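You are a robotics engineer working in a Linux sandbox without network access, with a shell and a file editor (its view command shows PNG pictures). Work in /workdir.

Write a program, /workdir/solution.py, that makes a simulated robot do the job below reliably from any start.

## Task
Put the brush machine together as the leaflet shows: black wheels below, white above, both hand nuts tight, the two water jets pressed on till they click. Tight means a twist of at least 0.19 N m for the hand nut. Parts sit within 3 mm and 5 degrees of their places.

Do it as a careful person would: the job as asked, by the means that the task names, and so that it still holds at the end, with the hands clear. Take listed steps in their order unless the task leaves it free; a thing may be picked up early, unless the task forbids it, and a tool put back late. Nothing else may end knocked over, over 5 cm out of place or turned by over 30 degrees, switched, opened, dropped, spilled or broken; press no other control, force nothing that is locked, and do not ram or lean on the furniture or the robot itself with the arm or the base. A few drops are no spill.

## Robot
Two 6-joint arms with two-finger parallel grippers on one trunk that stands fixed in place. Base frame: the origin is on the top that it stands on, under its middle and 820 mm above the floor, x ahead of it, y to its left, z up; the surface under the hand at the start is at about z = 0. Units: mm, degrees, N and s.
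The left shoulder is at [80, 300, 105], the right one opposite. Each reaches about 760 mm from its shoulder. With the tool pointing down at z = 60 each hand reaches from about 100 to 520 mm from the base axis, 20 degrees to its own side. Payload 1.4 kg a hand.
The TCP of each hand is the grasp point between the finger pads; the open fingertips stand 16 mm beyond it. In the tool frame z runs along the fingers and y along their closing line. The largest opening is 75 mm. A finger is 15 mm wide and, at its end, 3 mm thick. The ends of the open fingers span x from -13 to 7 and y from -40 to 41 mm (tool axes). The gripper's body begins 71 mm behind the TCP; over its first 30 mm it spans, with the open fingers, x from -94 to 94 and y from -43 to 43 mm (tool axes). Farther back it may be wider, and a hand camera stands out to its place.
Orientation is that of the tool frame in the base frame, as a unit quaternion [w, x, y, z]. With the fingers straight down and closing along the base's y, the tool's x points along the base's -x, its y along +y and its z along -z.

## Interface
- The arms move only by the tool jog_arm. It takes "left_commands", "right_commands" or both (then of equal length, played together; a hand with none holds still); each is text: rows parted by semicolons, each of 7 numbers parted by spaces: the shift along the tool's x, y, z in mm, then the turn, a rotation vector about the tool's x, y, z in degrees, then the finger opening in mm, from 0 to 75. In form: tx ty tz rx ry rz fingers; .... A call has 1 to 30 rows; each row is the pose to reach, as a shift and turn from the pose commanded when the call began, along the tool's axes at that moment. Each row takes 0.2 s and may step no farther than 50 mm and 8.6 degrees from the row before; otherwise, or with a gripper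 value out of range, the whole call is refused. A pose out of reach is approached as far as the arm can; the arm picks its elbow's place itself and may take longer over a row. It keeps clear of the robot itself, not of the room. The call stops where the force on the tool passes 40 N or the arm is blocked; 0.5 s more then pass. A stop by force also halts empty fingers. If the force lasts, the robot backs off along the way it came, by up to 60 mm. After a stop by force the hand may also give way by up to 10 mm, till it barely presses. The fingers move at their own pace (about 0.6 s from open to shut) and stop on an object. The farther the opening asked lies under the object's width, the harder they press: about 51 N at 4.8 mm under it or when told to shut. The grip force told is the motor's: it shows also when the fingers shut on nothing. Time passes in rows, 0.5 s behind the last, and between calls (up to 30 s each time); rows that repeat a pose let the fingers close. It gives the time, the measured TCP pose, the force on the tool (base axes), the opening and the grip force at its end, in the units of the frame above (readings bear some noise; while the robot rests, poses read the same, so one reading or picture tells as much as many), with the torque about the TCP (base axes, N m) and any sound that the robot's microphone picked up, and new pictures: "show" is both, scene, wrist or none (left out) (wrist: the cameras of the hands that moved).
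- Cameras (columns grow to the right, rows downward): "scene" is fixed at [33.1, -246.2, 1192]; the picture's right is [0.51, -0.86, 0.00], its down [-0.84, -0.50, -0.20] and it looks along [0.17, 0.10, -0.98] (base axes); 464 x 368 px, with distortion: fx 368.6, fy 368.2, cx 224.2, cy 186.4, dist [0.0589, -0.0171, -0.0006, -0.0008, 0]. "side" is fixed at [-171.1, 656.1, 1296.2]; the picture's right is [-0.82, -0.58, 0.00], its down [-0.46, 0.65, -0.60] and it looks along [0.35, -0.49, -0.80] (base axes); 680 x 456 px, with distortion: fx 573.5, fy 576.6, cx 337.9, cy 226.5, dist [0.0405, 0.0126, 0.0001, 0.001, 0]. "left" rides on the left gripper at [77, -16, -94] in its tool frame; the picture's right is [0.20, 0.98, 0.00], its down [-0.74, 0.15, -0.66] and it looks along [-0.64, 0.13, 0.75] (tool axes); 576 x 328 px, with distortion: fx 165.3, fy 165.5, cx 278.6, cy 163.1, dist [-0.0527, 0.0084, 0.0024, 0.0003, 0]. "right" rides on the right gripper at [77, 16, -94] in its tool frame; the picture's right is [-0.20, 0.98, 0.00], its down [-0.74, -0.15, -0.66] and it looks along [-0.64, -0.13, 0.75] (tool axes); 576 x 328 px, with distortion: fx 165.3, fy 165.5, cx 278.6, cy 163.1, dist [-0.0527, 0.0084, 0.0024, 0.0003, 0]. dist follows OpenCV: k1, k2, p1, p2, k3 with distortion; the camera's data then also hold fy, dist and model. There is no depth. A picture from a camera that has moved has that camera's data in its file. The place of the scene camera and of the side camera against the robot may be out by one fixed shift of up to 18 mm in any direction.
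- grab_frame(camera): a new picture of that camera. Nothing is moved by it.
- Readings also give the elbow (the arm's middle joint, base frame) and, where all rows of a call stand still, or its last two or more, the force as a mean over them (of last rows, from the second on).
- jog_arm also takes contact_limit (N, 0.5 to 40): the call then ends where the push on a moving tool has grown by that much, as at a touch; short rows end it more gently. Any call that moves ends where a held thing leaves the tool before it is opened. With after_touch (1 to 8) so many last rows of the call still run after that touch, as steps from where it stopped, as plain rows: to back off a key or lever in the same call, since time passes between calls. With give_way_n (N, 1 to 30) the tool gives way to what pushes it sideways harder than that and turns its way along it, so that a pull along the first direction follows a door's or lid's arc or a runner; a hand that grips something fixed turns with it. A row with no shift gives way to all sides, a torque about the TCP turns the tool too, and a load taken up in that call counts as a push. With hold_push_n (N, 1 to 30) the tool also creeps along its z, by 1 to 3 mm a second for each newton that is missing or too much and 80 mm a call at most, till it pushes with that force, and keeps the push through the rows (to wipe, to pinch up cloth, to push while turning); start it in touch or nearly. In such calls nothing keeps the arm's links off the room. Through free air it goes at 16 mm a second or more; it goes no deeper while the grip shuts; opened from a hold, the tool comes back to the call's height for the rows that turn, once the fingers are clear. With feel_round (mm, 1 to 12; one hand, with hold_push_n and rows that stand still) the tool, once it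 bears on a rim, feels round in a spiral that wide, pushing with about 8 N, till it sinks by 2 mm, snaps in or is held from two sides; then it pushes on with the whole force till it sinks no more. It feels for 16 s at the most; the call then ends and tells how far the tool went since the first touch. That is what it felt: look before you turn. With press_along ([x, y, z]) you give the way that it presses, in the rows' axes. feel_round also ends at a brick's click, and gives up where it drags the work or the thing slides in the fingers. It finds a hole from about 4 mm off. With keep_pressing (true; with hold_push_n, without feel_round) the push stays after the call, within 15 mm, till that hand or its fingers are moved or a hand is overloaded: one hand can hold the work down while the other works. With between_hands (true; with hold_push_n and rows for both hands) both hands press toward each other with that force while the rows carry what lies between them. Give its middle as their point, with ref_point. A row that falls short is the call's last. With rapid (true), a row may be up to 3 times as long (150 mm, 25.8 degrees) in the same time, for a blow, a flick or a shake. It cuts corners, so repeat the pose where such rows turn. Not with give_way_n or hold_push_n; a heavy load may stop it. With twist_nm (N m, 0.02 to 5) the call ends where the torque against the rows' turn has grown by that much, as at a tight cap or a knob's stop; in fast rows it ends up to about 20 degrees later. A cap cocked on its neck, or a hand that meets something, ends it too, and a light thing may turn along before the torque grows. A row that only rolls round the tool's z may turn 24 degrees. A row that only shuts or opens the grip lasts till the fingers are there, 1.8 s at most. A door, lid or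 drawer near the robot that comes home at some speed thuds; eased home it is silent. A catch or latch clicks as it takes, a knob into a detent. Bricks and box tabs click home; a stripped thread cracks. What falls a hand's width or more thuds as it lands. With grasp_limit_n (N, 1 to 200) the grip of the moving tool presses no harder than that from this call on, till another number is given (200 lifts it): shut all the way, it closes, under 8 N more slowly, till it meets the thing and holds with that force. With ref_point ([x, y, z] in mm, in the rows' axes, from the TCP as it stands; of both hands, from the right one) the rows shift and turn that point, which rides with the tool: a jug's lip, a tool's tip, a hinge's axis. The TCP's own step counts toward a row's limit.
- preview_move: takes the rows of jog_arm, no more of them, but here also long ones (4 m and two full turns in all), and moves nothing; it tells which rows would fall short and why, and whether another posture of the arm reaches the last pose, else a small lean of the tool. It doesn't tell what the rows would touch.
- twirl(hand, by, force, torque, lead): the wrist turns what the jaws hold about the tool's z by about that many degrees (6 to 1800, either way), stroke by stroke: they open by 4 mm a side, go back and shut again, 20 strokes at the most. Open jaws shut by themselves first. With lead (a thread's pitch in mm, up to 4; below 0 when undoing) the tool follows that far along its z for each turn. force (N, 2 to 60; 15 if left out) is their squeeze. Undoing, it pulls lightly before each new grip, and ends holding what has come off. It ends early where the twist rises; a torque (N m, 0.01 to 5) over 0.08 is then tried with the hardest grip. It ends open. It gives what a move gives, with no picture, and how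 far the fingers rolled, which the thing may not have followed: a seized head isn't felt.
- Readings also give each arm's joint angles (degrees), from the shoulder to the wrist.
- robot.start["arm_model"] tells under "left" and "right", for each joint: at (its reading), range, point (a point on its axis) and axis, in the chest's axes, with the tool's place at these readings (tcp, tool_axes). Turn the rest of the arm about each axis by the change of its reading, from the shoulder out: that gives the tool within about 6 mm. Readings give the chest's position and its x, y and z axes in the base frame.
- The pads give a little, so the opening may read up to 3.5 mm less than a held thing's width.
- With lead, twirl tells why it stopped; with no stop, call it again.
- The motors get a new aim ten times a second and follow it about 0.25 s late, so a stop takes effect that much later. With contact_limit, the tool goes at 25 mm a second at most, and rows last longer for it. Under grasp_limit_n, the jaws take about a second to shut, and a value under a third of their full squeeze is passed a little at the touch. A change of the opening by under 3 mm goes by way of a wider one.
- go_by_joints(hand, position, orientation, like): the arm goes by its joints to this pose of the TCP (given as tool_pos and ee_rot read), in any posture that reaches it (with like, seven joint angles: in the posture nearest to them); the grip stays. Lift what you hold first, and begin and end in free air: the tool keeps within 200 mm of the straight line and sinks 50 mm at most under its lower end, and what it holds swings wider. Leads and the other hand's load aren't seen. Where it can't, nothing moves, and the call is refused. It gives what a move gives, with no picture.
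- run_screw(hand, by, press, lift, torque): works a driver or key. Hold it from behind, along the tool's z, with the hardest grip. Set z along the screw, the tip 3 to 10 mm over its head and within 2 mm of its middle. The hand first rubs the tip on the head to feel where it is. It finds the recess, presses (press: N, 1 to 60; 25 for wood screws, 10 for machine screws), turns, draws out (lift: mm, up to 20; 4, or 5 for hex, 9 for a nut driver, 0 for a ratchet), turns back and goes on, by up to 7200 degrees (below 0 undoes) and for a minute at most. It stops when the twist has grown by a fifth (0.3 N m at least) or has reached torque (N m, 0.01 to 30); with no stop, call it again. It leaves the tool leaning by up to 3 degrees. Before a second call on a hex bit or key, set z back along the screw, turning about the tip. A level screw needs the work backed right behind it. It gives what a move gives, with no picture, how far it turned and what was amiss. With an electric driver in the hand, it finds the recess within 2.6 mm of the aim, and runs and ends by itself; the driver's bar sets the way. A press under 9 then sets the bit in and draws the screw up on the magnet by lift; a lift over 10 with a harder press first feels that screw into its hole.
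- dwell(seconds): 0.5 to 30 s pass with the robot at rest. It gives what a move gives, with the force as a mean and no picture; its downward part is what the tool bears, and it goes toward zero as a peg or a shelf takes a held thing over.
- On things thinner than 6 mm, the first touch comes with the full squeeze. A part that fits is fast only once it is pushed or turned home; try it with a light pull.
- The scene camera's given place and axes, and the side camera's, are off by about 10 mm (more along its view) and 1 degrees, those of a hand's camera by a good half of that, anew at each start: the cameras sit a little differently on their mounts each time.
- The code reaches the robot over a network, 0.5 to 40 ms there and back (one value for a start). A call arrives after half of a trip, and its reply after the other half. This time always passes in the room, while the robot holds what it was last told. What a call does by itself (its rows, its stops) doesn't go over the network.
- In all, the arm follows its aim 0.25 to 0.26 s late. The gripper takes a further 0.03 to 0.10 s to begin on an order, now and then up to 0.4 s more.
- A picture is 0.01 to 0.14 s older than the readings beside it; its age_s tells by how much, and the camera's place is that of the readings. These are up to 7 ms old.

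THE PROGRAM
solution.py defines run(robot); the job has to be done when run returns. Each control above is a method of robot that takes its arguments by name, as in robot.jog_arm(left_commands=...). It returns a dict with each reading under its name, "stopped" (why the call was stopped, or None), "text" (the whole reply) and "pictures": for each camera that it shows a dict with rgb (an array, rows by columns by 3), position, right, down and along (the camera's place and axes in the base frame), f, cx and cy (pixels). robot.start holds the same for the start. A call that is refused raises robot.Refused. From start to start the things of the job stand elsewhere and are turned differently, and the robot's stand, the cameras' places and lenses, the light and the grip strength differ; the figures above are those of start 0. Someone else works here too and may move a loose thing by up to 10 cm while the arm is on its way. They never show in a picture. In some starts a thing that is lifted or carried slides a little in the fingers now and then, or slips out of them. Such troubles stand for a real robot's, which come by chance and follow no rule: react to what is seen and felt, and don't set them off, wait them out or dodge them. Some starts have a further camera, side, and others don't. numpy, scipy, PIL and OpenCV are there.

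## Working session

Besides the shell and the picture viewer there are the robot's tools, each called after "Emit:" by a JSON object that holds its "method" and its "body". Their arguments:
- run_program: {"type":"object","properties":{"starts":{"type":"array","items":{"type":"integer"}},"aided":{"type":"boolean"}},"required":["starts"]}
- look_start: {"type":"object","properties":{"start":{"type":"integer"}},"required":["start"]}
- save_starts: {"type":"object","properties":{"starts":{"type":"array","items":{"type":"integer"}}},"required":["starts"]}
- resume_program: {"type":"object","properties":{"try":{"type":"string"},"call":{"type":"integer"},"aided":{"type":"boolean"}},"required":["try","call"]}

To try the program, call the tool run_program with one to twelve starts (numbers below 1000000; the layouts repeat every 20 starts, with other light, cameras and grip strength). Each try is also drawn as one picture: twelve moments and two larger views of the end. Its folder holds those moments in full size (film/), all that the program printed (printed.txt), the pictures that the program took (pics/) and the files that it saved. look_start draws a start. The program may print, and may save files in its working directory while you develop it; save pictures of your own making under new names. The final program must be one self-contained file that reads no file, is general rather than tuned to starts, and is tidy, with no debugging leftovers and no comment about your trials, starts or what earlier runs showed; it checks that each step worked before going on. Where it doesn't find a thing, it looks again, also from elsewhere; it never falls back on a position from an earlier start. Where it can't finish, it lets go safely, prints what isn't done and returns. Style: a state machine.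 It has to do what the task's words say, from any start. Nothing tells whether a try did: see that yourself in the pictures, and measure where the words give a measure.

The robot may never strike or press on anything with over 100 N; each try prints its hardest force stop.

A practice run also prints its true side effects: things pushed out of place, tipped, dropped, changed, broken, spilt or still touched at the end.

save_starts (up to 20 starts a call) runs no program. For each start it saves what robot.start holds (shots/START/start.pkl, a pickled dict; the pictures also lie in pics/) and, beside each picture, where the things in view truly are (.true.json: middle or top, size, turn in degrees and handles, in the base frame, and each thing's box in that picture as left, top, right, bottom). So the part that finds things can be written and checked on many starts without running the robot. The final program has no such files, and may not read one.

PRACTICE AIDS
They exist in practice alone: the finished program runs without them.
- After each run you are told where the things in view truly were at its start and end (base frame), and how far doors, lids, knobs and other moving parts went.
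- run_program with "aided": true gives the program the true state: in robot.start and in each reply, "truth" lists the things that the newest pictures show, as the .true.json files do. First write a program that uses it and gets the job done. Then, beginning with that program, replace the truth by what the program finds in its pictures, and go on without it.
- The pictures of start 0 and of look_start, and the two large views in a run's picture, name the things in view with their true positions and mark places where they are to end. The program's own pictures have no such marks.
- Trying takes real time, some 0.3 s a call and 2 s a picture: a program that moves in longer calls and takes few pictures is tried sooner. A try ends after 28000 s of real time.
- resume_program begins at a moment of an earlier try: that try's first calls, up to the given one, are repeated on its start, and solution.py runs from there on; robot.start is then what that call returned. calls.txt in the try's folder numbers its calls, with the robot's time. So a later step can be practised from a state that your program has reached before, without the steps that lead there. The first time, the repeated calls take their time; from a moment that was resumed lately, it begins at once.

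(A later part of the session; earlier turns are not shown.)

```bash
cd /workdir; cat src/b_vision.py; cat sb.py
```

```text
# ---------------------------------------------------------------------------
# Seeing: shapes made of convex bodies, fitted to the edges in a picture
# ---------------------------------------------------------------------------

# What falls off across a body's outline, as weights on red, green and blue.
CONTRAST = {
    "teal": (-1.0, 0.5, 0.5),
    "red": (0.9, -0.9, 0.0),
    "yellow": (0.5, 0.3, -0.8),
    "orange": (0.5, -0.25, -0.75),
    "brass": (0.7, 0.0, -0.7),
    "blue": (-0.8, 0.0, 0.8),
    "dark": (-0.33, -0.34, -0.33),
    "light": (0.33, 0.34, 0.33),
    "any": (0.0, 0.0, 0.0),
}


class Body:
    """The hull of some points, grown by a rounding radius. With no contrast it shows no outline."""

    def __init__(self, points, contrast=None, weight=1.0, rounding=0.0, solid=True):
        self.points = np.array(points, float)
        self.contrast, self.weight, self.rounding, self.solid = contrast, weight, rounding, solid
        self.centre = self.points.mean(0)
        self.radius = np.linalg.norm(self.points - self.centre, axis=1).max() + rounding

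    @cached_property
    def planes(self):
        return np.unique(ConvexHull(self.points).equations.round(5), axis=0)

    def distance(self, points):
        """How far each point lies outside the body, at the least."""
        return (points @ self.planes[:, :3].T + self.planes[:, 3]).max(1) - self.rounding

    def filling(self, spacing):
        """The body's corners and a lattice of points inside it."""
        bounds = zip(self.points.min(0) - self.rounding, self.points.max(0) + self.rounding)
        lattice = grid(*(np.linspace(low, high, int((high - low) / spacing) + 2) for low, high in bounds))
        return np.vstack([self.points, lattice[self.distance(lattice) < 0.5]])

    def hides(self, eye, points, margin):
        """Which points lie behind the body, or within the margin of its shadow."""
        hidden = np.zeros(len(points), bool)
        if not self.solid:
            return hidden
        rays, offset = points - eye, self.centre - eye
        along = np.clip(rays @ offset / (rays ** 2).sum(1), 0, 1)
        near = np.linalg.norm(rays * along[:, None] - offset, axis=1) < self.radius + margin
        if not near.any():
            return hidden
        rate = rays[near] @ self.planes[:, :3].T + 1e-9
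        depth = self.planes[:, :3] @ eye + self.planes[:, 3] - self.rounding
        for grow in (-0.4 - self.rounding / 2, margin):
            cross = (grow - depth) / rate
            enter = np.where(rate < 0, cross, 0).max(1)
            leave = np.where(rate > 0, cross, np.inf).min(1)
            hidden[near] |= (enter < leave) & ((enter if grow < 0 else leave) < 1)
        return hidden


class View:
    """A picture and its lens. Points are given in the camera's own axes."""

    def __init__(self, picture):
        self.rgb = np.asarray(picture["rgb"], np.float32)
        self.size = np.array(self.rgb.shape[1::-1])
        self.focal = np.array([picture["f"], picture.get("fy", picture["f"])], float)
        self.centre = np.array([picture["cx"], picture["cy"]], float)
        self.dist = np.array(picture.get("dist", np.zeros(5)), float)
        self.widest = 2 * ((self.size / 2 / self.focal) ** 2).sum()
        self.stated = from_axes(picture["position"], [picture[axis] for axis in ("right", "down", "along")])
        self.slopes = {}

    def pixels(self, points):
        flat = np.clip(points[..., :2] / np.maximum(points[..., 2:], 1e-3), -4, 4)
        x, y = flat[..., 0], flat[..., 1]
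        k1, k2, p1, p2, k3 = self.dist
        square = x * x + y * y
        capped = np.minimum(square, self.widest)
        scale = 1 + capped * (k1 + capped * (k2 + capped * k3))
        bent = np.stack([x * scale + 2 * p1 * x * y + p2 * (square + 2 * x * x),
                         y * scale + 2 * p2 * x * y + p1 * (square + 2 * y * y)], -1)
        return bent * self.focal + self.centre

    def holds(self, pixels, border=3):
        return ((pixels >= border) & (pixels <= self.size - 1 - border)).all(-1)

    @staticmethod
    def read(image, pixels, how=cv2.INTER_LINEAR):
        where = pixels.astype(np.float32)
        return cv2.remap(image, where[..., 0], where[..., 1], how, borderMode=cv2.BORDER_REPLICATE)

    @cached_property
    def hues(self):
        """Each pixel's red over green, green over blue, and brightness, against the picture's white."""
        smooth = cv2.GaussianBlur(self.rgb, (0, 0), 1)
        grey = smooth.mean(2)
        colour = (smooth + 1) / smooth[grey >= np.percentile(grey, 88)].mean(0)
        return np.dstack([-np.diff(colour, axis=2) / colour.sum(2, keepdims=True), colour.mean(2)])

    def tint(self, colour):
        """How like the colour (its hues and their tolerances) each pixel is, from 0 to 1."""
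        hues, tolerances = colour
        return np.exp(-0.5 * (((self.hues - hues) / tolerances) ** 4).sum(2)).astype(np.float32)

    def uncovered(self, scene):
        """A mask of the pixels that none of the scene's (shape, pose) pairs covers."""
        mask = np.ones(self.rgb.shape[:2], np.uint8)
        for shape, placed in scene:
            for body in shape:
                corners = self.pixels(apply(placed, body.points)).astype(np.int32)
                cv2.fillConvexPoly(mask, cv2.convexHull(corners), 0)
        return cv2.erode(mask, np.ones((5, 5), np.uint8))

    def edge_strength(self, pixels, normals, contrast, blur):
        """How sharply the given contrast falls off along the normals, against the local brightness."""
        if blur not in self.slopes:
            smooth = cv2.GaussianBlur(self.rgb, (0, 0), blur)
            light = cv2.GaussianBlur(self.rgb.mean(2), (0, 0), 6)[..., None] + 50
            gain = np.float32(np.hypot(blur, 1.0) * 2.5 / 8) / light
            self.slopes[blur] = [cv2.Sobel(smooth, -1, *axis) * gain for axis in ((1, 0), (0, 1))]
        how = cv2.INTER_CUBIC if blur <= 1 else cv2.INTER_LINEAR
        right, down = (self.read(slope, pixels, how) for slope in self.slopes[blur])
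        across = right * normals[..., :1] + down * normals[..., 1:]
        along = down * normals[..., :1] - right * normals[..., 1:]
        signed = -(across * contrast).sum(-1) - 0.5 * np.abs((along * contrast).sum(-1))
        unsigned = (np.linalg.norm(across, axis=-1) - 0.5 * np.linalg.norm(along, axis=-1)) / 2
        return np.maximum(np.where(contrast.any(-1), signed, unsigned), 0)


Outline = namedtuple("Outline", "points outward contrast weight body")


def joined(outlines):
    return Outline(*(np.concatenate(column) for column in zip(*outlines)))


def body_outline(view, body, placed, spacing):
    """Evenly spaced points on the body's silhouette, and the way out from each, in its own axes."""
    seen = apply(placed, body.points)
    front = np.flatnonzero(seen[:, 2] > 15)
    if len(front) < 3:
        return np.zeros((0, 3)), np.zeros((0, 3))
    flat = seen[front, :2] / seen[front, 2:]
    rim = cv2.convexHull(flat.astype(np.float32), returnPoints=False)[:, 0]
    start, end = front[rim], front[np.roll(rim, -1)]
    lengths = np.linalg.norm(view.pixels(seen[end]) - view.pixels(seen[start]), axis=1) + 1e-6
    count = max(int(lengths.sum() / spacing), 10)
    place = np.interp((np.arange(count) + 0.5) * lengths.sum() / count,
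                      np.r_[0, np.cumsum(lengths)], np.arange(len(rim) + 1))
    start, end, part = start[place.astype(int)], end[place.astype(int)], place % 1
    part = part * seen[start, 2] / (part * seen[start, 2] + (1 - part) * seen[end, 2])
    side = body.points[end] - body.points[start]
    points = body.points[start] + part[:, None] * side
    outward = np.cross(side, points - inverse(placed)[:3, 3])
    outward /= np.linalg.norm(outward, axis=1, keepdims=True) + 1e-9
    outward *= np.sign(((points - body.centre) * outward).sum(1, keepdims=True))
    return points + body.rounding * outward, outward


def hidden_by(scene, points, margin=1.5):
    """Which points (camera axes) are hidden by any of the scene's (shape, pose) pairs."""
    hidden = np.zeros(len(points), bool)
    for shape, placed in scene:
        back = inverse(placed)
        local = apply(back, points)
        for body in shape:
            hidden |= body.hides(back[:3, 3], local, margin)
    return hidden


def outline(view, shape, placed, scene=(), spacing=3.0, whole=False):
    """The visible edges of a shape; with whole, also those that fall outside the picture."""
    eye, found = inverse(placed)[:3, 3], []
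    for number, body in enumerate(shape):
        if body.contrast:
            points, outward = body_outline(view, body, placed, spacing)
            free = np.ones(len(points), bool)
            for other in shape:
                if other is not body and other.contrast == body.contrast != "any" and body.solid:
                    free &= ~other.hides(eye, eye + 3 * (points + outward - eye), 0)
            ones = np.ones(free.sum())
            found.append((points[free], outward[free], np.outer(ones, CONTRAST[body.contrast]),
                          ones * body.weight, np.full(len(ones), number)))
    edges = joined(found)
    seen = apply(placed, edges.points)
    keep = (seen[:, 2] > 15) & (whole | view.holds(view.pixels(seen)))
    if keep.any():
        keep[keep] = ~hidden_by([(shape, placed), *scene], seen[keep])
    return Outline(*(column[keep] for column in edges))


def outlines(view, pairs, scene, spacing=3.0):
    """The outline of each (shape, pose) pair, as far as the others and the scene leave it in sight."""
    return [outline(view, *pair, [*pairs[:n], *pairs[n + 1:], *scene], spacing) for n, pair in enumerate(pairs)]


def edge_pixels(view, edges, placed):
    """Pixels and outward normals of the edges, for one pose or a stack of poses."""
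    axes, origin = np.swapaxes(placed[..., :3, :3], -1, -2), placed[..., None, :3, 3]
    seen = edges.points @ axes + origin
    pixels = view.pixels(seen)
    along = view.pixels(seen + 0.1 * np.cross(edges.outward @ axes, seen / np.maximum(seen[..., 2:], 1))) - pixels
    normals = np.stack([-along[..., 1], along[..., 0]], -1)
    return pixels, normals / (np.linalg.norm(normals, axis=-1, keepdims=True) + 1e-9)


def edge_slopes(view, edges, placed, normals):
    """How many pixels each edge point moves along its normal for a small step of its shape."""
    seen = apply(placed, edges.points)
    moved = view.pixels(seen + 0.01 * np.eye(3)[:, None]) - view.pixels(seen)
    slope = (moved * normals).sum(-1).T / 0.01
    return np.hstack([slope, np.radians(np.cross(seen - placed[:3, 3], slope))])


def likeness(strength):
    return strength / (strength + 0.08)


def agreement(edges, weight, hits):
    """The share of hits among the edges that fix the shape along its x, or along its y, whichever is less."""
    overall = ((hits * weight).sum(-1) / (weight.sum(-1) + 1e-9))[..., None]
    facing = edges.outward[:, :2] ** 2
    return (((hits * weight) @ facing + 2 * overall) / (weight @ facing + 2)).min(-1)


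def score_poses(view, edges, poses, blur, mask=None):
    """For each pose, how well the edges lie on the picture's own, from 0 to 1."""
    scores = []
    for chunk in np.array_split(poses, 1 + len(poses) // 200):
        pixels, normals = edge_pixels(view, edges, chunk)
        weight = edges.weight * view.holds(pixels)
        if mask is not None:
            weight = weight * view.read(mask, pixels, cv2.INTER_NEAREST)
        match = likeness(view.edge_strength(pixels, normals, edges.contrast, blur))
        total = agreement(edges, weight, match) * weight.sum(1) + (match * weight).sum(1)
        scores.append(total / (2 * weight.sum(1) + 0.3 * edges.weight.sum()))
    return np.concatenate(scores)


def best_step(view, edges, placed, covariance):
    """The step within the covariance that lays the edges best, searched along the ways that show most."""
    slopes = edge_slopes(view, edges, placed, edge_pixels(view, edges, placed)[1])
    root = np.linalg.cholesky(covariance)
    _, shows, ways = np.linalg.svd(slopes @ root / np.sqrt(len(slopes)), full_matrices=False)
    pitch = max(1.5, np.prod(np.maximum(6 * shows[:3], 1.5)) ** (1 / 3) / 17)
    amounts = grid(*(span(3 * pixels, pitch) / pixels for pixels in shows[:3]))
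    steps = amounts @ ways[:3] @ root.T
    scores = score_poses(view, edges, np.array([nudged(placed, step) for step in steps]), 2.5 if pitch > 2 else 1.5)
    return steps[(scores * (1 - 0.02 * (amounts ** 2).sum(1))).argmax()]


def match_edges(view, edges, placed, reach):
    """For each edge point: its normal, the way to the best edge near it, and that edge's likeness."""
    pixels, normals = edge_pixels(view, edges, placed)
    steps = np.arange(-np.ceil(4 * reach) - 2, np.ceil(4 * reach) + 3) / 2
    strength = view.edge_strength(pixels[:, None] + steps[:, None] * normals[:, None], normals[:, None],
                                  edges.contrast[:, None], 0.6 if reach < 2.5 else 1.0)
    before, middle, after = strength[:, :-2], strength[:, 1:-1], strength[:, 2:]
    peaks = likeness(middle) * ((middle >= before) & (middle > after))
    best = np.arange(len(pixels)), (peaks * np.exp(-0.5 * (steps[1:-1] / reach) ** 2)).argmax(1)
    bend = np.minimum(before[best] - 2 * middle[best] + after[best], -1e-9)
    way = steps[1:-1][best[1]] + 0.25 * np.clip((before[best] - after[best]) / bend, -1, 1)
    return normals, way, peaks[best]


Fit = namedtuple("Fit", "steps covariance support counts")


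def fit(view, pairs, covariance, scene=(), reaches=(4, 3, 2, 1.5, 1, 1)):
    """Find a step for each (shape, pose) pair, within their joint covariance, that suits the picture.

    Each outline may also seem a fraction of a pixel too fat or thin. Its support tells which share
    of it has an edge under it in the end, its count how much of it is in sight.
    """
    number, size = len(pairs), len(covariance)
    prior = block_diag(np.linalg.inv(covariance), np.eye(number) / 0.3 ** 2)
    values, information = np.zeros(size + number), prior
    support, counts = np.zeros(number), np.zeros(number)
    for turn, reach in enumerate(reaches):
        moved = [(shape, nudged(placed, values[6 * n:6 * n + 6])) for n, (shape, placed) in enumerate(pairs)]
        if turn % 2 == 0:
            in_sight = outlines(view, moved, scene)
        rows = []
        for n, edges in enumerate(in_sight):
            counts[n] = edges.weight.sum()
            if counts[n]:
                normals, way, match = match_edges(view, edges, moved[n][1], reach)
                slope = np.zeros((len(way), len(values)))
                slope[:, 6 * n:6 * n + 6] = edge_slopes(view, edges, moved[n][1], normals)
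                slope[:, size + n] = 1
                miss = way - values[size + n]
                support[n] = agreement(edges, edges.weight, np.minimum(match / 0.4, 1) * (np.abs(miss) < 1.2))
                rows.append((slope, miss, edges.weight * match))
        if not rows:
            break
        slope, miss, weight = (np.concatenate(column) for column in zip(*rows))
        step = np.zeros(len(values))
        for _ in range(5):
            trust = weight / (1 + ((miss - slope @ step) / (0.7 * reach)) ** 2) ** 2 / (1.5 * reach)
            information = prior + slope.T @ (slope * trust[:, None])
            step = np.linalg.solve(information, slope.T @ (trust * miss) - prior @ values)
        values = values + step
    return Fit(values[:size], np.linalg.inv(information)[:size, :size], support, counts)


def refit(view, shape, placed, covariance, scene):
    """Search for one shape within the whole covariance, then fit it. Gives the sum of both steps, and the fit."""
    edges = outline(view, shape, placed, scene, 4)
    step = best_step(view, edges, placed, covariance) if len(edges.points) >= 10 else np.zeros(6)
    result = fit(view, [(shape, nudged(placed, step))], covariance, scene)
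    return step + result.steps, result


def candidates(view, camera, kind, spots, mask):
    """Upright poses on the given spots at which the picture shows the kind's colour and outline, best first."""
    back, tint = inverse(camera), view.tint(kind.colour)
    yaw_step = np.clip(600 / kind.reach, 4, 20)
    yaws = span(kind.symmetry / 2, yaw_step) if kind.symmetry else [0]
    tinted = []
    for yaw in yaws:
        probes = apply(upright(yaw=yaw), np.vstack([kind.probes, kind.surroundings]))
        pixels = view.pixels(apply(back, spots[:, None] + probes))
        shown = view.holds(pixels) * view.read(mask, pixels, cv2.INTER_NEAREST)
        inside, outside = np.split(view.read(tint, pixels) * shown, [len(kind.probes)], 1)
        inside = inside.sum(1) / np.maximum(shown[:, :len(kind.probes)].sum(1), 0.7 * len(kind.probes))
        tinted.append(np.c_[spots, np.full(len(spots), yaw), inside, inside - 0.5 * outside.mean(1)][inside > 0.4])
    tinted = np.vstack(tinted)
    tinted = tinted[np.argsort(-tinted[:, 5])[:8000]]
    tiles, tile_of = np.unique(np.c_[tinted[:, :2] // 70, tinted[:, 3] // 25], axis=0, return_inverse=True)
    scores = np.zeros(len(tinted))
    for tile in range(len(tiles)):
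        members = np.flatnonzero(tile_of.ravel() == tile)
        poses = np.array([back @ upright(row[:3], row[3]) for row in tinted[members]])
        edges = outline(view, kind.shape, poses[0], spacing=2 + kind.reach / 25, whole=True)
        if len(edges.points):
            scores[members] = score_poses(view, edges, poses, 1.5, mask) * np.sqrt(tinted[members, 4])
    while len(scores) and scores.max() > 0.12:
        best = tinted[scores.argmax()]
        yield upright(best[:3], best[3])
        scores[np.linalg.norm(tinted[:, :2] - best[:2], axis=1) < 15] = 0


"""sb.py: the survey on logged pictures, with the current source. sb.py part parts [run filter]"""
import sys, glob, pickle, time, numpy as np, cv2
from snap import source
G=source(); globals().update({k:v for k,v in G.items() if not k.startswith('__')})
np.set_printoptions(precision=2,suppress=True,linewidth=200)
NAMES={'brush machine base':MACHINE,'splash pan':PAN,'sole brush':SOLE,'splash guard':GUARD,'black brush wheel':BLACK_WHEEL,'white brush wheel':WHITE_WHEEL,'spacer ring':SPACER,'clamp disc':DISC,'hand nut':NUT,'water jet':JET}
from tools import truth
def load(run):
    D=pickle.load(open('/workdir/tmp/survey_%s.pkl'%run,'rb'))
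    class R:
        start=D['start']
        class Refused(Exception): pass
    b=Bench(R); b.machine=b.add(MACHINE,pose(),[1]*6); T=truth(int(run.split('start')[1])%20)
    return D,b,T
def enter(b,v,T):
    for a in (b.left,b.right):
        s=v['arms'][a.side]; a.errors,a.angles,a.aim,a.width,a.camera.pose,a.droop=(s[k].copy() if hasattr(s[k],'copy') else s[k] for k in('errors','angles','aim','width','camera','droop'))
    b.machine.pose=v['machine']; n=len(v['cov']); b.belief.covariance[:n,:n]=v['cov']; b.belief.covariance[:n,n:]=0; b.belief.covariance[n:,:n]=0
    p=v['picture']; view=View({**p,'rgb':cv2.imdecode(np.frombuffer(p['rgb'],np.uint8),1)})
    m=[x for x in T if NAMES[x['name']] is MACHINE][0]; fix=b.machine.pose@inverse(upright((*m['centre'][:2],82),m['yaw']+90))
    return getattr(b,v['side']),view,[(NAMES[x['name']],fix@upright((*x['centre'][:2],12),x['yaw']+90)) for x in T]
def runs(): return [f.split('survey_')[1][:-4] for f in sorted(glob.glob('/workdir/tmp/survey_*.pkl'))]
def survey(run):
    D,b,T=load(run); t0=time.process_time(); out={}
    for number,(v,(x,y,_)) in enumerate(zip(D['views'],TABLE_VIEWS['left'][:2]+TABLE_VIEWS['right'])):
        arm,view,true=enter(b,v,T)
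        for kind in PARTS:
            while len(b.of_kind(kind))<kind.count:
                t=b.find(arm,view,kind,(x+50,y),260)
                if not t: break
                d=min(norm(p[:2,3]-t.pose[:2,3]) for k,p in true if k is kind)
                out.setdefault(kind,[]).append('%d%s'%(number,'' if d<16 else '(FALSE %s)'%t.pose[:2,3].round()))
    print(run,' '.join('%s:%s%s'%(k.name.split()[-1 if k in(PAN,GUARD,JET,DISC,NUT) else 0],','.join(out.get(k,[])),'MISS'*(len(out.get(k,[]))<k.count)) for k in PARTS),'%.0fs'%(time.process_time()-t0),flush=True)
if __name__=='__main__':
    for r in [r for r in runs() if len(sys.argv)<4 or any(f in r for f in sys.argv[3:])][int(sys.argv[1])::int(sys.argv[2])]: survey(r)
```

```bash
cd /workdir; cat src/f_world.py; cat e10.py
```

```text
# ---------------------------------------------------------------------------
# The bench: what is known to be on it, how to look at it and how to get about on it
# ---------------------------------------------------------------------------

FAR_EDGE = 550.0                                   # nothing is looked for or carried beyond this x
SHELF = (360.0, 600.0)                             # x and z beyond both of which the shelf hangs
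TUB = (255.0, 483.0, 150.0)                        # the wash tub stands beyond this x and y, and under this z
POLE_RADIUS = 75.0                                 # the camera pole stands at the origin
SHAPE_DOUBT = spread(0.2, 0.2, 0.2, 0.15, 0.15, 0.15)
SEEN, RECOGNISED = 0.5, 0.6                        # share of the outline that shows a known thing, and a new one
CAMERA_BOX = grid(*[both(18)] * 3)
FINGER_POINTS = {side: np.vstack([body.filling(9) for body in FINGERS[side]]) for side in FINGERS}
PALM_POINTS = np.vstack([body.filling(16) for body in PALM])


def resting(kind, sideways, upward=0.3):
    """The sigmas of a thing that stands upright. The guard has some play in its clips."""
    turn = np.degrees(sideways / kind.reach) if kind.symmetry else 0.1
    return sideways, sideways, upward, 0.15, 1.5 if kind is GUARD else 0.15, turn


def sliding(kind):
    """The sigmas of a part's slide between the fingers, in level axes: mostly down and, for a long part, tipping."""
    return 1.2, 0.1, 3, 0.1, 4 if kind.symmetry == 180 else 1, 0.1


class Bench:
    def __init__(self, robot):
        self.robot, self.belief = robot, Belief()
        self.left, self.right = (Arm(robot, side, self.belief) for side in ("left", "right"))
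        self.things, self.machine = [], None

    def of_kind(self, kind):
        return [thing for thing in self.things if thing.kind is kind]

    def add(self, kind, placed, sigmas):
        self.things.append(Thing(self.belief, kind, placed, sigmas))
        return self.things[-1]

    def other(self, arm):
        return self.left if arm is self.right else self.right

    # Looking

    def picture(self, arm):
        reply = self.robot.grab_frame(camera=arm.side)
        view = View(reply["pictures"][arm.side])
        arm.listen(reply)
        arm.take_pose(view.stated @ inverse(arm.stated_mount), arm.angles)
        return view

    def hands_in_view(self, arm):
        """The arm's own fingers and palm, then those of the other, as (shape, pose) pairs in the camera's axes."""
        other = inverse(arm.camera.place()) @ self.other(arm).place()
        pairs = [(shape, inverse(arm.camera.pose) @ placed) for shape, placed in arm.bodies()]
        return pairs + [(shape, other @ placed) for shape, placed in self.other(arm).bodies() if other[2, 3] > 150]

    def setup(self, arm, things):
        """The things as (shape, pose) pairs in the camera's axes, their rows, and their covariance there."""
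        poses, rows = zip(*(thing.seen_from(arm.camera) for thing in things))
        rows = np.vstack(rows)
        pairs = [(thing.kind.shape, placed) for thing, placed in zip(things, poses)]
        return pairs, rows, self.belief.expected(rows, block_diag(*[SHAPE_DOUBT] * len(things)))

    def align(self, arm, view, things, scene):
        """Bring the belief roughly onto the picture, moving the things as one."""
        pairs, rows, expected = self.setup(arm, things)
        back = inverse(pairs[0][1])
        edges = joined([edges._replace(points=apply(back @ placed, edges.points),
                                       outward=edges.outward @ (back @ placed)[:3, :3].T)
                        for edges, (_, placed) in zip(outlines(view, pairs, scene, 5), pairs)])
        if len(edges.points) > 10:
            self.belief.learn(rows[:6], expected[:6, :6], best_step(view, edges, pairs[0][1], expected[:6, :6]))

    def measure(self, arm, view, things, scene):
        """Fit the things to the picture, and learn from those that are found. Gives each one's support."""
        support = {}
        while things:
            pairs, rows, expected = self.setup(arm, things)
            result = fit(view, pairs, expected, scene)
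            support.update({thing: result.support[n] for n, thing in enumerate(things) if result.counts[n] > 8})
            missed = [n for n, thing in enumerate(things) if support.get(thing, 1) < 0.7 * SEEN]
            if not missed:
                self.belief.learn(rows, expected, result.steps, result.covariance)
                break
            scene = scene + [pairs[n] for n in missed]
            things = [thing for n, thing in enumerate(things) if n not in missed]
        return support

    def in_sight(self, arm, view):
        """The things in the picture, but for the guard in the camera's own hand, which shows only its edge."""
        back = inverse(arm.camera.place())
        near = [(thing, apply(back @ thing.place(), thing.kind.points)) for thing in self.things
                if not (thing.kind is GUARD and thing is arm.held)]
        return [thing for thing, points in near
                if (view.holds(view.pixels(points)) & (points[:, 2] > 20) & (points[:, 2] < 380)).any()]

    def around(self, arm, view, thing):
        """All else that the picture may show, as (shape, pose) pairs."""
        others = [other for other in self.in_sight(arm, view) if other is not thing]
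        return self.hands_in_view(arm) + [(other.kind.shape, other.seen_from(arm.camera)[0]) for other in others]

    def retrace(self, arm, view, part):
        """Follow a held part if the picture shows that it has slid in the fingers."""
        scene = self.around(arm, view, part)
        pairs, rows, expected = self.setup(arm, [part])
        (shape, placed), = pairs
        turned = step_axes(placed @ inverse(part.pose))
        wide = expected + turned @ part.play(sliding(part.kind), part.parent.level()) @ turned.T
        stayed, (step, moved) = fit(view, pairs, expected, scene), refit(view, shape, placed, wide, scene)
        if moved.support[0] < max(stayed.support[0] + 0.1, 0.9 * SEEN) or moved.counts[0] < 8:
            return False
        part.loosen(sliding(part.kind), part.parent.level())
        self.belief.learn(rows, wide, step)
        return True

    def look(self, arm, lead=None, view=None):
        """Take a picture and learn from it. A leading thing is first searched for within its whole doubt."""
        view = view or self.picture(arm)
        for thing in self.in_sight(arm, view):
            if isinstance(thing.parent, Arm):
                self.retrace(arm, view, thing)
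        if lead:
            self.align(arm, view, [lead], self.around(arm, view, lead))
        return view, self.measure(arm, view, self.in_sight(arm, view), self.hands_in_view(arm))

    def calibrate_camera(self, arm):
        """Find where the camera sits on the hand, from the fingers at several openings."""
        fingers = [Thing(self.belief, Kind("finger", shape, None, None), pose(), [0.1] * 6, arm)
                   for shape in FINGERS.values()]
        for opening in (FULL_OPENING, 45, 20, FULL_OPENING):
            arm.fingers(opening)
            view = self.picture(arm)
            for finger, (_, placed) in zip(fingers, arm.bodies()):
                finger.restart(placed, [0.1] * 6, arm)
            self.align(arm, view, fingers, self.hands_in_view(arm)[2:])
            support = self.measure(arm, view, fingers, self.hands_in_view(arm)[2:])
        if min(support.get(finger, 0) for finger in fingers) < SEEN:
            raise Trouble(f"the {arm.side} camera does not show its fingers")

    # Finding

    def free_spots(self, kind, centre, half, levels):
        """Places for the kind around the centre that no known thing takes up.

        The guard is sought only on the side of the arm that fits it, since the tub's wall looks much like it.
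        """
        step = np.clip(kind.reach / 10, 2.5, 7)
        spots = grid(centre[0] + span(half, step), centre[1] + span(half, step), levels)
        limits = FAR_EDGE + 10 - kind.points[:, :2].max(0).min(), 0 if kind is GUARD else TUB[1] + 10
        spots = spots[(spots[:, 0] > 80) & (spots[:, :2] < limits).all(1)]
        for thing in self.things:
            local = np.abs(apply(inverse(thing.place()), spots)[:, :2])
            if thing.kind.symmetry == 180:
                outside = (local - thing.kind.points[:, :2].max(0)).max(1)
            else:
                outside = np.linalg.norm(local, axis=1) - thing.kind.reach
            spots = spots[(outside > 0.6 * kind.points[:, :2].max(0).min()) | isinstance(thing.parent, Arm)]
        return spots

    def sighting(self, arm, view, kind, spots):
        """The upright pose, on one of the spots, at which the arm's picture shows a thing of the kind; or None."""
        camera, hands = arm.camera.place(), self.hands_in_view(arm)
        back = inverse(camera)
        scene = hands + [(thing.kind.shape, back @ thing.place()) for thing in self.in_sight(arm, view)
                         if thing.kind is not kind or kind.count > 1]
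        seen = apply(back, spots)
        near = (seen[:, 2] > 30) & (seen[:, 2] < max(300, 2.5 * kind.reach))
        spots = spots[near & view.holds(view.pixels(seen), -20)]
        if not len(spots):
            return None
        best, best_support = None, RECOGNISED + 0.1 * (kind is MACHINE)
        for placed in itertools.islice(candidates(view, camera, kind, spots, view.uncovered(hands)), 4):
            rows = lever(placed[:3, 3] - camera[:3, 3]) @ arm.camera.rows()
            doubt = step_axes(back) @ self.belief.expected(rows, spread(*resting(kind, 3, 2))) @ step_axes(back).T
            step, result = refit(view, kind.shape, back @ placed, doubt, scene)
            whole = outline(view, kind.shape, back @ placed, whole=True).weight.sum()
            support = result.support[0] * min(1, result.counts[0] / whole / 0.65)
            if support > best_support:
                found = camera @ nudged(back @ placed, step)
                best, best_support = upright((*found[:2, 3], placed[2, 3]), yaw_of(found)), support
        return best

    def find(self, arm, view, kind, centre, half, levels=(BOARD,)):
        """Look for one more thing of the kind in the arm's picture, around the centre."""
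        placed = self.sighting(arm, view, kind, self.free_spots(kind, centre, half, levels))
        return None if placed is None else self.add(kind, placed, resting(kind, 5, 0.3 if len(levels) == 1 else 8))

    def find_on_guide(self, arm, view, step):
        """Look for the step's part on the machine, anywhere between its seat and the mouth of its guide."""
        frame = self.machine.place()
        beside = span(2 + step.kind.reach / 12, 2)
        spots = apply(frame, step.seat + grid(beside, beside, np.arange(0, step.mouth + 3, 2)))
        placed = self.sighting(arm, view, step.kind, spots)
        if placed is None:
            return None
        part = self.add(step.kind, placed, [1] * 6)
        part.restart(inverse(frame) @ placed, resting(step.kind, 1, 1.5), self.machine)
        return part

    def find_machine(self, arm, view):
        """Look for the machine base all over the picture. To an arm not yet known it may seem too high or low."""
        deck = BOARD + DECK_HEIGHT
        placed = self.sighting(arm, view, MACHINE, grid(np.arange(150, FAR_EDGE, 7), span(500, 7), deck + span(24, 12)))
        if placed is None:
            return False
        self.machine = self.machine or self.add(MACHINE, placed, [1] * 6)
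        self.machine.restart(upright((*placed[:2, 3], deck), yaw_of(placed)), (20, 20, 0.3, 0.1, 0.1, 3))
        return self.look(arm, self.machine, view)[1].get(self.machine, 0) > RECOGNISED

    # Getting about

    def bulk(self, arm, width=None, laden=True):
        """Points all over the hand and what it holds, in tool axes."""
        width = arm.width if width is None else width
        points = [FINGER_POINTS[side] + (0, side * width / 2, 0) for side in FINGERS]
        points += [PALM_POINTS, apply(arm.camera.pose, CAMERA_BOX)]
        if arm.held and laden:
            points.append(apply(arm.held.pose, arm.held.kind.points))
        return np.vstack(points)

    def standing(self, ignored):
        return [thing for thing in self.things if thing not in ignored and not isinstance(thing.parent, Arm)]

    def clearance(self, points, ignored=()):
        """The least distance from these points to the tub and the things on the bench, up to 30 mm."""
        least = min(30.0, ((TUB - points) * (1, 1, -1)).max(1).min())
        for thing in self.standing(ignored):
            local = apply(inverse(thing.place()), points)
            low, high = thing.kind.points.min(0) - 37, thing.kind.points.max(0) + 37
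            local = local[((local > low) & (local < high)).all(1)]
            for body in thing.kind.solids if len(local) else ():
                near = local[np.linalg.norm(local - body.centre, axis=1) < body.radius + least]
                if len(near):
                    least = min(least, body.distance(near).min())
        return least

    def hand_clearance(self, bulk, tool, ignored=()):
        """The clearance of a hand at this pose, also from a thing thin enough to pass between the palm's points."""
        back = inverse(tool)
        points = np.vstack([apply(back @ thing.place(), thing.kind.points) for thing in self.standing(ignored)])
        return min(self.clearance(apply(tool, bulk), ignored), *(body.distance(points).min() for body in PALM))

    def room(self, bulk, tool):
        """Clearance for travelling: from the things, the boards, the far edge, the shelf and the pole."""
        points = apply(tool, bulk)
        return min(self.clearance(points), points[:, 2].min() - BOARD, FAR_EDGE + 25 - points[:, 0].max(),
                   (SHELF - points[:, ::2]).max(1).min(), np.linalg.norm(points[:, :2], axis=1).min() - POLE_RADIUS)

    @staticmethod
    def raised(arm, angles, height, inward):
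        """Angles for the tool above where these have it and drawn in, leaning and moved as much as its reach asks."""
        tool = arm.place(angles)
        outward = upright(yaw=arm.bearing(tool[:3, 3]))
        ways = grid(range(0, 41, 8), (0, 30, 60, 100, -35, -70))
        for lean, more in sorted(ways, key=lambda way: way[0] + abs(way[1]) / 2):
            step = step_axes(outward) @ (-inward - more, 0, max(height - tool[2, 3], 0), 0, -lean, 0)
            via = arm.angles_for(nudged(tool, step), angles)
            if arm.chain.leeway(via) > 2:
                return via
        return None

    def routes(self, arm, end):
        """Paths of angles by which the arm can get to the end: low and straight ones first, then by its rest pose."""
        start, levels = arm.angles, [arm.place(angles)[2, 3] for angles in (arm.angles, end)]
        raised = lru_cache(None)(lambda which, height, inward: self.raised(arm, (start, end)[which], height, inward))
        ways = grid(np.arange(min(levels), 430, 25), (0, 70, 140), (0, 50, 100))
        ways = sorted(ways[ways[:, 2] <= ways[:, 1]], key=lambda way: way @ (1, 2, 1))
        for middle, (height, inward, rise) in itertools.product(([], [arm.angles_for(arm.rest_pose)]), ways):
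            out, back = ([raised(which, min(level + rise, height), 0)] * bool(rise) + [raised(which, height, inward)]
                         for which, level in enumerate(levels))
            postures = [start, *out, *middle, *back[::-1], end]
            if all(angles is not None for angles in postures):
                path = [angles for first, last in itertools.pairwise(postures)
                        for angles in np.linspace(first, last, int(np.abs(last - first).max() / 4) + 2)[1:]]
                if all(arm.chain.leeway(angles) >= min(0, arm.chain.leeway(start)) for angles in path):
                    yield path

    def travel(self, arm, goal, opening=None):
        """Take the hand through free air to the goal: well clear of things or, failing that, just clear of them."""
        arm.synchronise()
        end = arm.angles_for(goal)
        if arm.chain.leeway(end) < 0:
            raise Trouble(f"the {arm.side} arm cannot reach")
        bulk = self.bulk(arm, max(arm.width, opening or 0))
        ends = [(tool[:3, 3], self.room(bulk, tool)) for tool in (arm.place(), goal)]

        def free(tool, margin, widening):
            """Near its ends a path needs little more room than they have."""
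            narrowed = (room - 3 + widening * norm(tool[:3, 3] - spot) for spot, room in ends)
            return self.room(bulk, tool) > min(margin, *narrowed)

        for margin, widening in ((20, 1 / 6), (6, 1 / 40)):
            for path in self.routes(arm, end):
                if all(free(arm.place(angles), margin, widening) for angles in path):
                    arm.follow(path, opening)
                    return
        raise Trouble(f"no free way for the {arm.side} arm")

    def park(self, arm):
        if norm(gap(arm.rest_pose, arm.place())[:3]) > 25:
            self.travel(arm, arm.rest_pose)

    def view_from(self, arm, position, yaw, pitch, lead=None):
        """Look from there, with the hand as much higher as the things ask, and leaning as its reach asks."""
        bulk = self.bulk(arm)
        for rise, more in itertools.product(range(0, 160, 20), range(pitch, 65, 5)):
            tool = leaning(np.add(position, (0, 0, rise)), yaw, more)
            if self.room(bulk, tool) > 15 and arm.chain.leeway(arm.angles_for(tool)) > 2:
                self.travel(arm, tool)
                break
        return self.look(arm, lead)


from ed import *
sub(C,'((0.01, 0.03, 0.45), (0.04, 0.04, 0.2))','((0.005, 0.028, 0.5), (0.045, 0.04, 0.27))')
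sub(C,'((0, 0.01, 0.22), (0.06, 0.06, 0.12))','((0, 0.01, 0.22), (0.06, 0.06, 0.14))')
sub(C,'((0.01, 0.015, 0.85), (0.035, 0.035, 0.25))','((0.01, 0.02, 0.86), (0.035, 0.035, 0.28))')
sub(C,'((0.005, 0.01, 0.68), (0.025, 0.025, 0.28))','((0.006, 0.016, 0.65), (0.028, 0.032, 0.35))')
sub(C,'((-0.08, -0.03, 0.58), (0.055, 0.05, 0.25))','((-0.07, -0.02, 0.6), (0.055, 0.05, 0.25))')
sub(V,'[:3000]','[:8000]')
sub(J,'''TABLE_VIEWS = {"left": ((280, 300, 0), (400, 300, 0)), "right": ((290, -450, -10), (360, -470, 25), (370, -440, -45))}''',
'''TABLE_VIEWS = {"left": ((280, 300, 0), (400, 300, 0), (450, 330, 0)),
               "right": ((290, -450, -10), (360, -470, 25), (370, -440, -45))}''')
```

```bash
cd /workdir; cat src/i_job.py
```

```text
# ---------------------------------------------------------------------------
# The job, as a state machine. Each state is a method that gives the next state.
# ---------------------------------------------------------------------------

TROUBLES_PER_STEP = 9

# Where the hands look at the machine from: the place in its axes, the yaw and the pitch.
MACHINE_VIEWS = {"right": (((-95, 0, 170), 10, 22), ((-115, 0, 80), 10, 25),
                           ((-105, 95, 120), 35, 25), ((-40, -140, 170), 30, 28)),
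                 "left": (((-45, 235, 70), -50, 25), ((-110, 185, 60), -40, 25))}
GUARD_VIEW = ((-45, 190, 110), -40, 40)

# Where each hand first looks over its side of the table from: x, y and the yaw.
TABLE_VIEWS = {"left": ((280, 300, 0), (400, 300, 0), (450, 330, 0)),
               "right": ((290, -450, -10), (360, -470, 25), (370, -440, -45))}

# The guard's free end swings farther onto its post once it catches there. So the guard is aimed
# some mm toward its held end and turned by some degrees, differently at each attempt.
GUARD_AIMS = ((1, 0), (2, 0), (1, 0.4), (1, -0.4), (0, 0))


class State(Enum):
    PREPARE = auto()      # unfold the arms and find where their cameras sit
    LOCATE = auto()       # find the machine base
    SURVEY = auto()       # find the parts
    CHOOSE = auto()       # take up the leaflet's next step and plan it
    SEARCH = auto()       # look for a part that is missing
    PICK = auto()
    SET_DOWN = auto()     # stand the part on the table, for the other arm or a fresh grip
    BRING = auto()
    LOWER = auto()
    PRESS = auto()
    SCREW = auto()
    RELEASE = auto()
    VERIFY = auto()       # see where on its guide the part has ended
    RECOVER = auto()      # get the hand free after a trouble
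    INSPECT = auto()      # look over the finished machine
    FINISH = auto()
    DONE = auto()


class Job:
    def __init__(self, robot):
        self.robot, self.bench = robot, Bench(robot)
        self.planner = Planner(self.bench)
        self.hands = {arm: Hand(self.bench, arm) for arm in (self.bench.right, self.bench.left)}
        self.to_do, self.mounted = leaflet(), {}
        self.plan = self.home = self.seat = self.stroke = self.last_seen = None
        self.located, self.fastened, self.troubles, self.relays = False, False, 0, 0

    @property
    def step(self):
        return self.to_do[0]

    @property
    def hand(self):
        return self.hands[self.plan.arm]

    def run(self):
        state = State.PREPARE
        while state is not State.DONE:
            try:
                state = getattr(self, state.name.lower())()
            except (Trouble, self.robot.Refused) as trouble:
                state = self.after(state, trouble)

    def after(self, state, trouble):
        """The state that follows a trouble."""
        print(f"{state.name.lower()}: {trouble}")
        self.troubles += 1
        if state is State.PICK:
            self.planner.failed.append(self.plan.part.place() @ self.plan.grasp)
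        if isinstance(trouble, Lost):
            self.forget(trouble.thing)
        for arm in self.hands:
            arm.in_step = False
        if state in (State.PREPARE, State.LOCATE, State.SURVEY, State.INSPECT):
            return state if self.troubles < TROUBLES_PER_STEP else State.FINISH
        return State.RECOVER if self.troubles < TROUBLES_PER_STEP + 3 else State.FINISH

    def forget(self, thing):
        if thing is self.bench.machine:
            self.located = False
        else:
            self.last_seen = thing.place()[:3, 3]
            self.bench.things.remove(thing)

    def view_machine(self, arm, offset, yaw, pitch):
        bench, frame = self.bench, self.bench.machine.place()
        if not bench.other(arm).held:
            bench.park(bench.other(arm))
        return bench.view_from(arm, apply(frame, offset), yaw_of(frame) + yaw, pitch, bench.machine)

    # Getting ready

    def prepare(self):
        for arm in self.hands:
            arm.move(nudged(arm.place(), (0, 0, 25, 0, -8, 0)))
            arm.move(arm.rest_pose)
            arm.synchronise()
            arm.move(leaning((480, arm.rest_pose[1, 3], 330), 0, 65 + 2 * self.troubles))
            self.bench.calibrate_camera(arm)
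            arm.move(arm.rest_pose)
        return State.LOCATE

    def locate(self):
        bench = self.bench
        for y in (-150, 150, -350, 350):
            arm = bench.left if y > 0 else bench.right
            bench.park(bench.other(arm))
            view, _ = bench.view_from(arm, (260 - 8 * self.troubles, y, 255), 10 * (-1) ** self.troubles, 22)
            if bench.find_machine(arm, view):
                break
        else:
            raise Trouble("the machine base is not in sight")
        for arm in self.hands:
            shares = [self.view_machine(arm, *view)[1].get(bench.machine, 0) for view in MACHINE_VIEWS[arm.side]]
            if np.mean(shares) < SEEN:
                raise Trouble(f"the {arm.side} camera does not show the machine base")
        self.located = True
        return State.SURVEY

    def survey(self):
        bench = self.bench
        for arm in (bench.left, bench.right):
            bench.park(bench.other(arm))
            for x, y, yaw in TABLE_VIEWS[arm.side]:
                view, _ = bench.view_from(arm, (x, y, 150), yaw, 12)
                for kind in PARTS:
                    while len(bench.of_kind(kind)) < kind.count and bench.find(arm, view, kind, (x + 50, y), 260):
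                        pass
                bench.look(arm, view=view)
        return State.CHOOSE

    # One step

    def choose(self):
        self.plan = None
        if self.troubles >= TROUBLES_PER_STEP:
            return State.FINISH
        if not self.located:
            return State.LOCATE
        if not self.to_do:
            return State.INSPECT
        parts = [part for part in self.bench.of_kind(self.step.kind) if part not in self.mounted.values()]
        if len(parts) < sum(step.kind is self.step.kind for step in self.to_do):
            return State.SEARCH
        self.plan = self.planner.plan(self.step, [part for part in parts if part.parent] or parts, self.relays)
        return State.PICK

    def search(self):
        """Look on the part's guide if it had got there, then where it was last seen, then ever farther from there."""
        bench, step = self.bench, self.step
        arm, views = (bench.left, [GUARD_VIEW]) if step.kind is GUARD else (bench.right, MACHINE_VIEWS["right"][:3])
        for view in views if self.seat is not None else ():
            part = bench.find_on_guide(arm, self.view_machine(arm, *view)[0], step)
            if part:
                self.plan = Plan(part, arm, None, True)
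                return State.VERIFY
        spots = grid((240, 340, 440), span(480, 120))
        centre = np.array([340.0, 0]) if self.last_seen is None else self.last_seen[:2]
        for number, spot in enumerate([centre, centre, *sorted(spots, key=lambda spot: norm(spot - centre))]):
            arm = bench.left if spot[1] > 50 else bench.right
            bench.park(bench.other(arm))
            yaw = arm.bearing(spot) + 35 * (number == 1) * np.sign(arm.stand[1] - spot[1])
            view, _ = bench.view_from(arm, apply(upright((*spot, 140), yaw), (-45, 0, 0)), yaw, 12)
            if bench.find(arm, view, step.kind, spot, 200, (BOARD, TABLE)):
                bench.look(arm, view=view)
                return State.CHOOSE
        self.troubles += TROUBLES_PER_STEP // 2
        raise Trouble(f"the {step.kind.name} is nowhere to be seen")

    def pick(self):
        part, arm, grasp, direct = self.plan
        on_guide = part.parent is not None
        self.bench.park(self.bench.other(arm))
        self.seat = pose(self.step.seat) if on_guide else None
        self.fastened, arm.heard = False, ""
        self.hand.grip(part, grasp)
        if on_guide:
            self.choose_seat(yaw_of(inverse(self.bench.machine.place()) @ part.place()))
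            return State.LOWER
        self.home = part.place()
        self.hand.lift()
        return State.BRING if direct else State.SET_DOWN

    def set_down(self):
        part, arm = self.plan.part, self.plan.arm
        placed = None if part.kind is GUARD else self.planner.stopover_for(arm, part, inverse(part.pose))
        self.seat = None
        self.relays += 1
        self.troubles += self.relays > 2
        self.hand.set_down(self.home if placed is None else placed)
        return State.CHOOSE

    def choose_seat(self, yaw=None):
        arm, step = self.plan.arm, self.step
        grasp = inverse(arm.held.pose)
        if step.kind is NUT:
            self.stroke = self.planner.stroke_for(arm, step, grasp)
            yaw = self.stroke[0] - 25 if yaw is None else yaw
        elif yaw is None:
            placed = self.planner.seat_for(arm, step, grasp)[1]
            if placed is None:
                raise Trouble(f"the {step.kind.name} cannot be brought to its place")
            yaw = yaw_of(inverse(self.bench.machine.place()) @ placed)
        self.seat = upright(step.seat, yaw)
        if step.kind is GUARD:
            along, turn = GUARD_AIMS[self.troubles % len(GUARD_AIMS)]
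            self.seat = self.seat @ upright((0, along * np.sign(grasp[1, 3]), 0), turn)

    def bring(self):
        bench, hand, step = self.bench, self.hand, self.step
        self.choose_seat()
        bench.travel(hand.arm, hand.over(self.seat, step.mouth + 15))
        if step.kind is GUARD:
            hand.watcher = bench.other(hand.arm)
            self.view_machine(hand.watcher, *GUARD_VIEW)
        if hand.check_hold().get(bench.machine, 1) < 0.5 * SEEN:
            raise Lost(bench.machine, "is not where it was")
        hand.line_up(self.seat, step.mouth + 5)
        return State.LOWER

    def lower(self):
        self.hand.sink(self.seat, self.step.end)
        self.hand.check_hold()
        self.hand.check_guide(self.seat)
        self.hand.sink(self.seat, self.step.end)
        return {JET: State.PRESS, NUT: State.SCREW}.get(self.step.kind, State.RELEASE)

    def press(self):
        self.hand.press(self.seat)
        print("The water jet has clicked on.")
        self.fastened = True
        return State.RELEASE

    def screw(self):
        twist = self.hand.screw(self.step, *self.stroke)
        print(f"The hand nut is tight: the wrist reads {twist:.2f} N m.")
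        self.fastened = True
        self.hand.draw_back(NUT)
        return State.VERIFY

    def release(self):
        part = self.hand.let_go()
        turned = yaw_of(inverse(self.bench.machine.place()) @ part.pose)
        part.restart(upright(self.step.seat, turned), resting(part.kind, 0.5, 0.5), self.bench.machine)
        self.hand.draw_back(part.kind)
        return State.VERIFY

    def verify(self):
        bench, step, part = self.bench, self.step, self.plan.part
        part.loosen((0.5, 0.5, 1.5, 0.7, 0.7, 1))
        share = bench.look(self.hand.watcher or self.plan.arm)[1].get(part, 0)
        self.hand.watcher = None
        if share < SEEN:
            raise Lost(part, "is not on its seat")
        miss = gap(part.pose, pose(step.seat))
        loose = part.kind in (JET, NUT) and not self.fastened
        if loose or part.kind.aside(miss) > 6 or abs(miss[2]) > 4 or tilt_of(part.pose) > 5:
            raise Trouble(f"the {part.kind.name} does not sit right")
        self.mounted[self.to_do.pop(0)] = part
        self.seat = self.last_seen = None
        self.troubles = self.relays = 0
        self.planner.failed.clear()
        return State.CHOOSE

    def recover(self):
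        if not self.plan:
            return State.CHOOSE
        hand, part = self.hand, self.plan.part
        hand.watcher = None
        hand.arm.synchronise()
        if hand.gripping():
            near = self.seat is not None and norm(gap(hand.over(self.seat, 0), hand.arm.place())[:2]) < 30
            if near and not hand.withdraw(self.seat, self.step.mouth + 15):
                self.fastened = part.kind is JET
                return State.RELEASE
            may_go_on = self.plan.direct and self.located and self.troubles < TROUBLES_PER_STEP
            same_grip = self.troubles % 2 or part.kind is GUARD
            return State.BRING if may_go_on and same_grip else State.SET_DOWN
        if hand.arm.held:
            self.forget(hand.let_go())
        hand.arm.fingers(part.kind.opening)
        self.plan = None
        hand.draw_back(part.kind)
        return State.CHOOSE

    # The end

    def inspect(self):
        """Look over the machine. A part that is in sight, but found in none of the pictures, is named as not done."""
        supports = [self.view_machine(self.bench.right, *view)[1] for view in MACHINE_VIEWS["right"][:3]]
        for step, part in self.mounted.items():
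            if max((shares[part] for shares in supports if part in shares), default=1) < 0.5 * SEEN:
                self.to_do.append(step)
        return State.FINISH

    def finish(self):
        for arm, hand in self.hands.items():
            try:
                if arm.held:
                    hand.unload()
                self.bench.park(arm)
            except (Trouble, self.robot.Refused) as trouble:
                print(f"finish: {trouble}")
        undone = ", ".join(step.kind.name for step in self.to_do)
        print(f"Not done: {undone}" if undone else "The brush machine is together.")
        return State.DONE


def run(robot):
    Job(robot).run()
```

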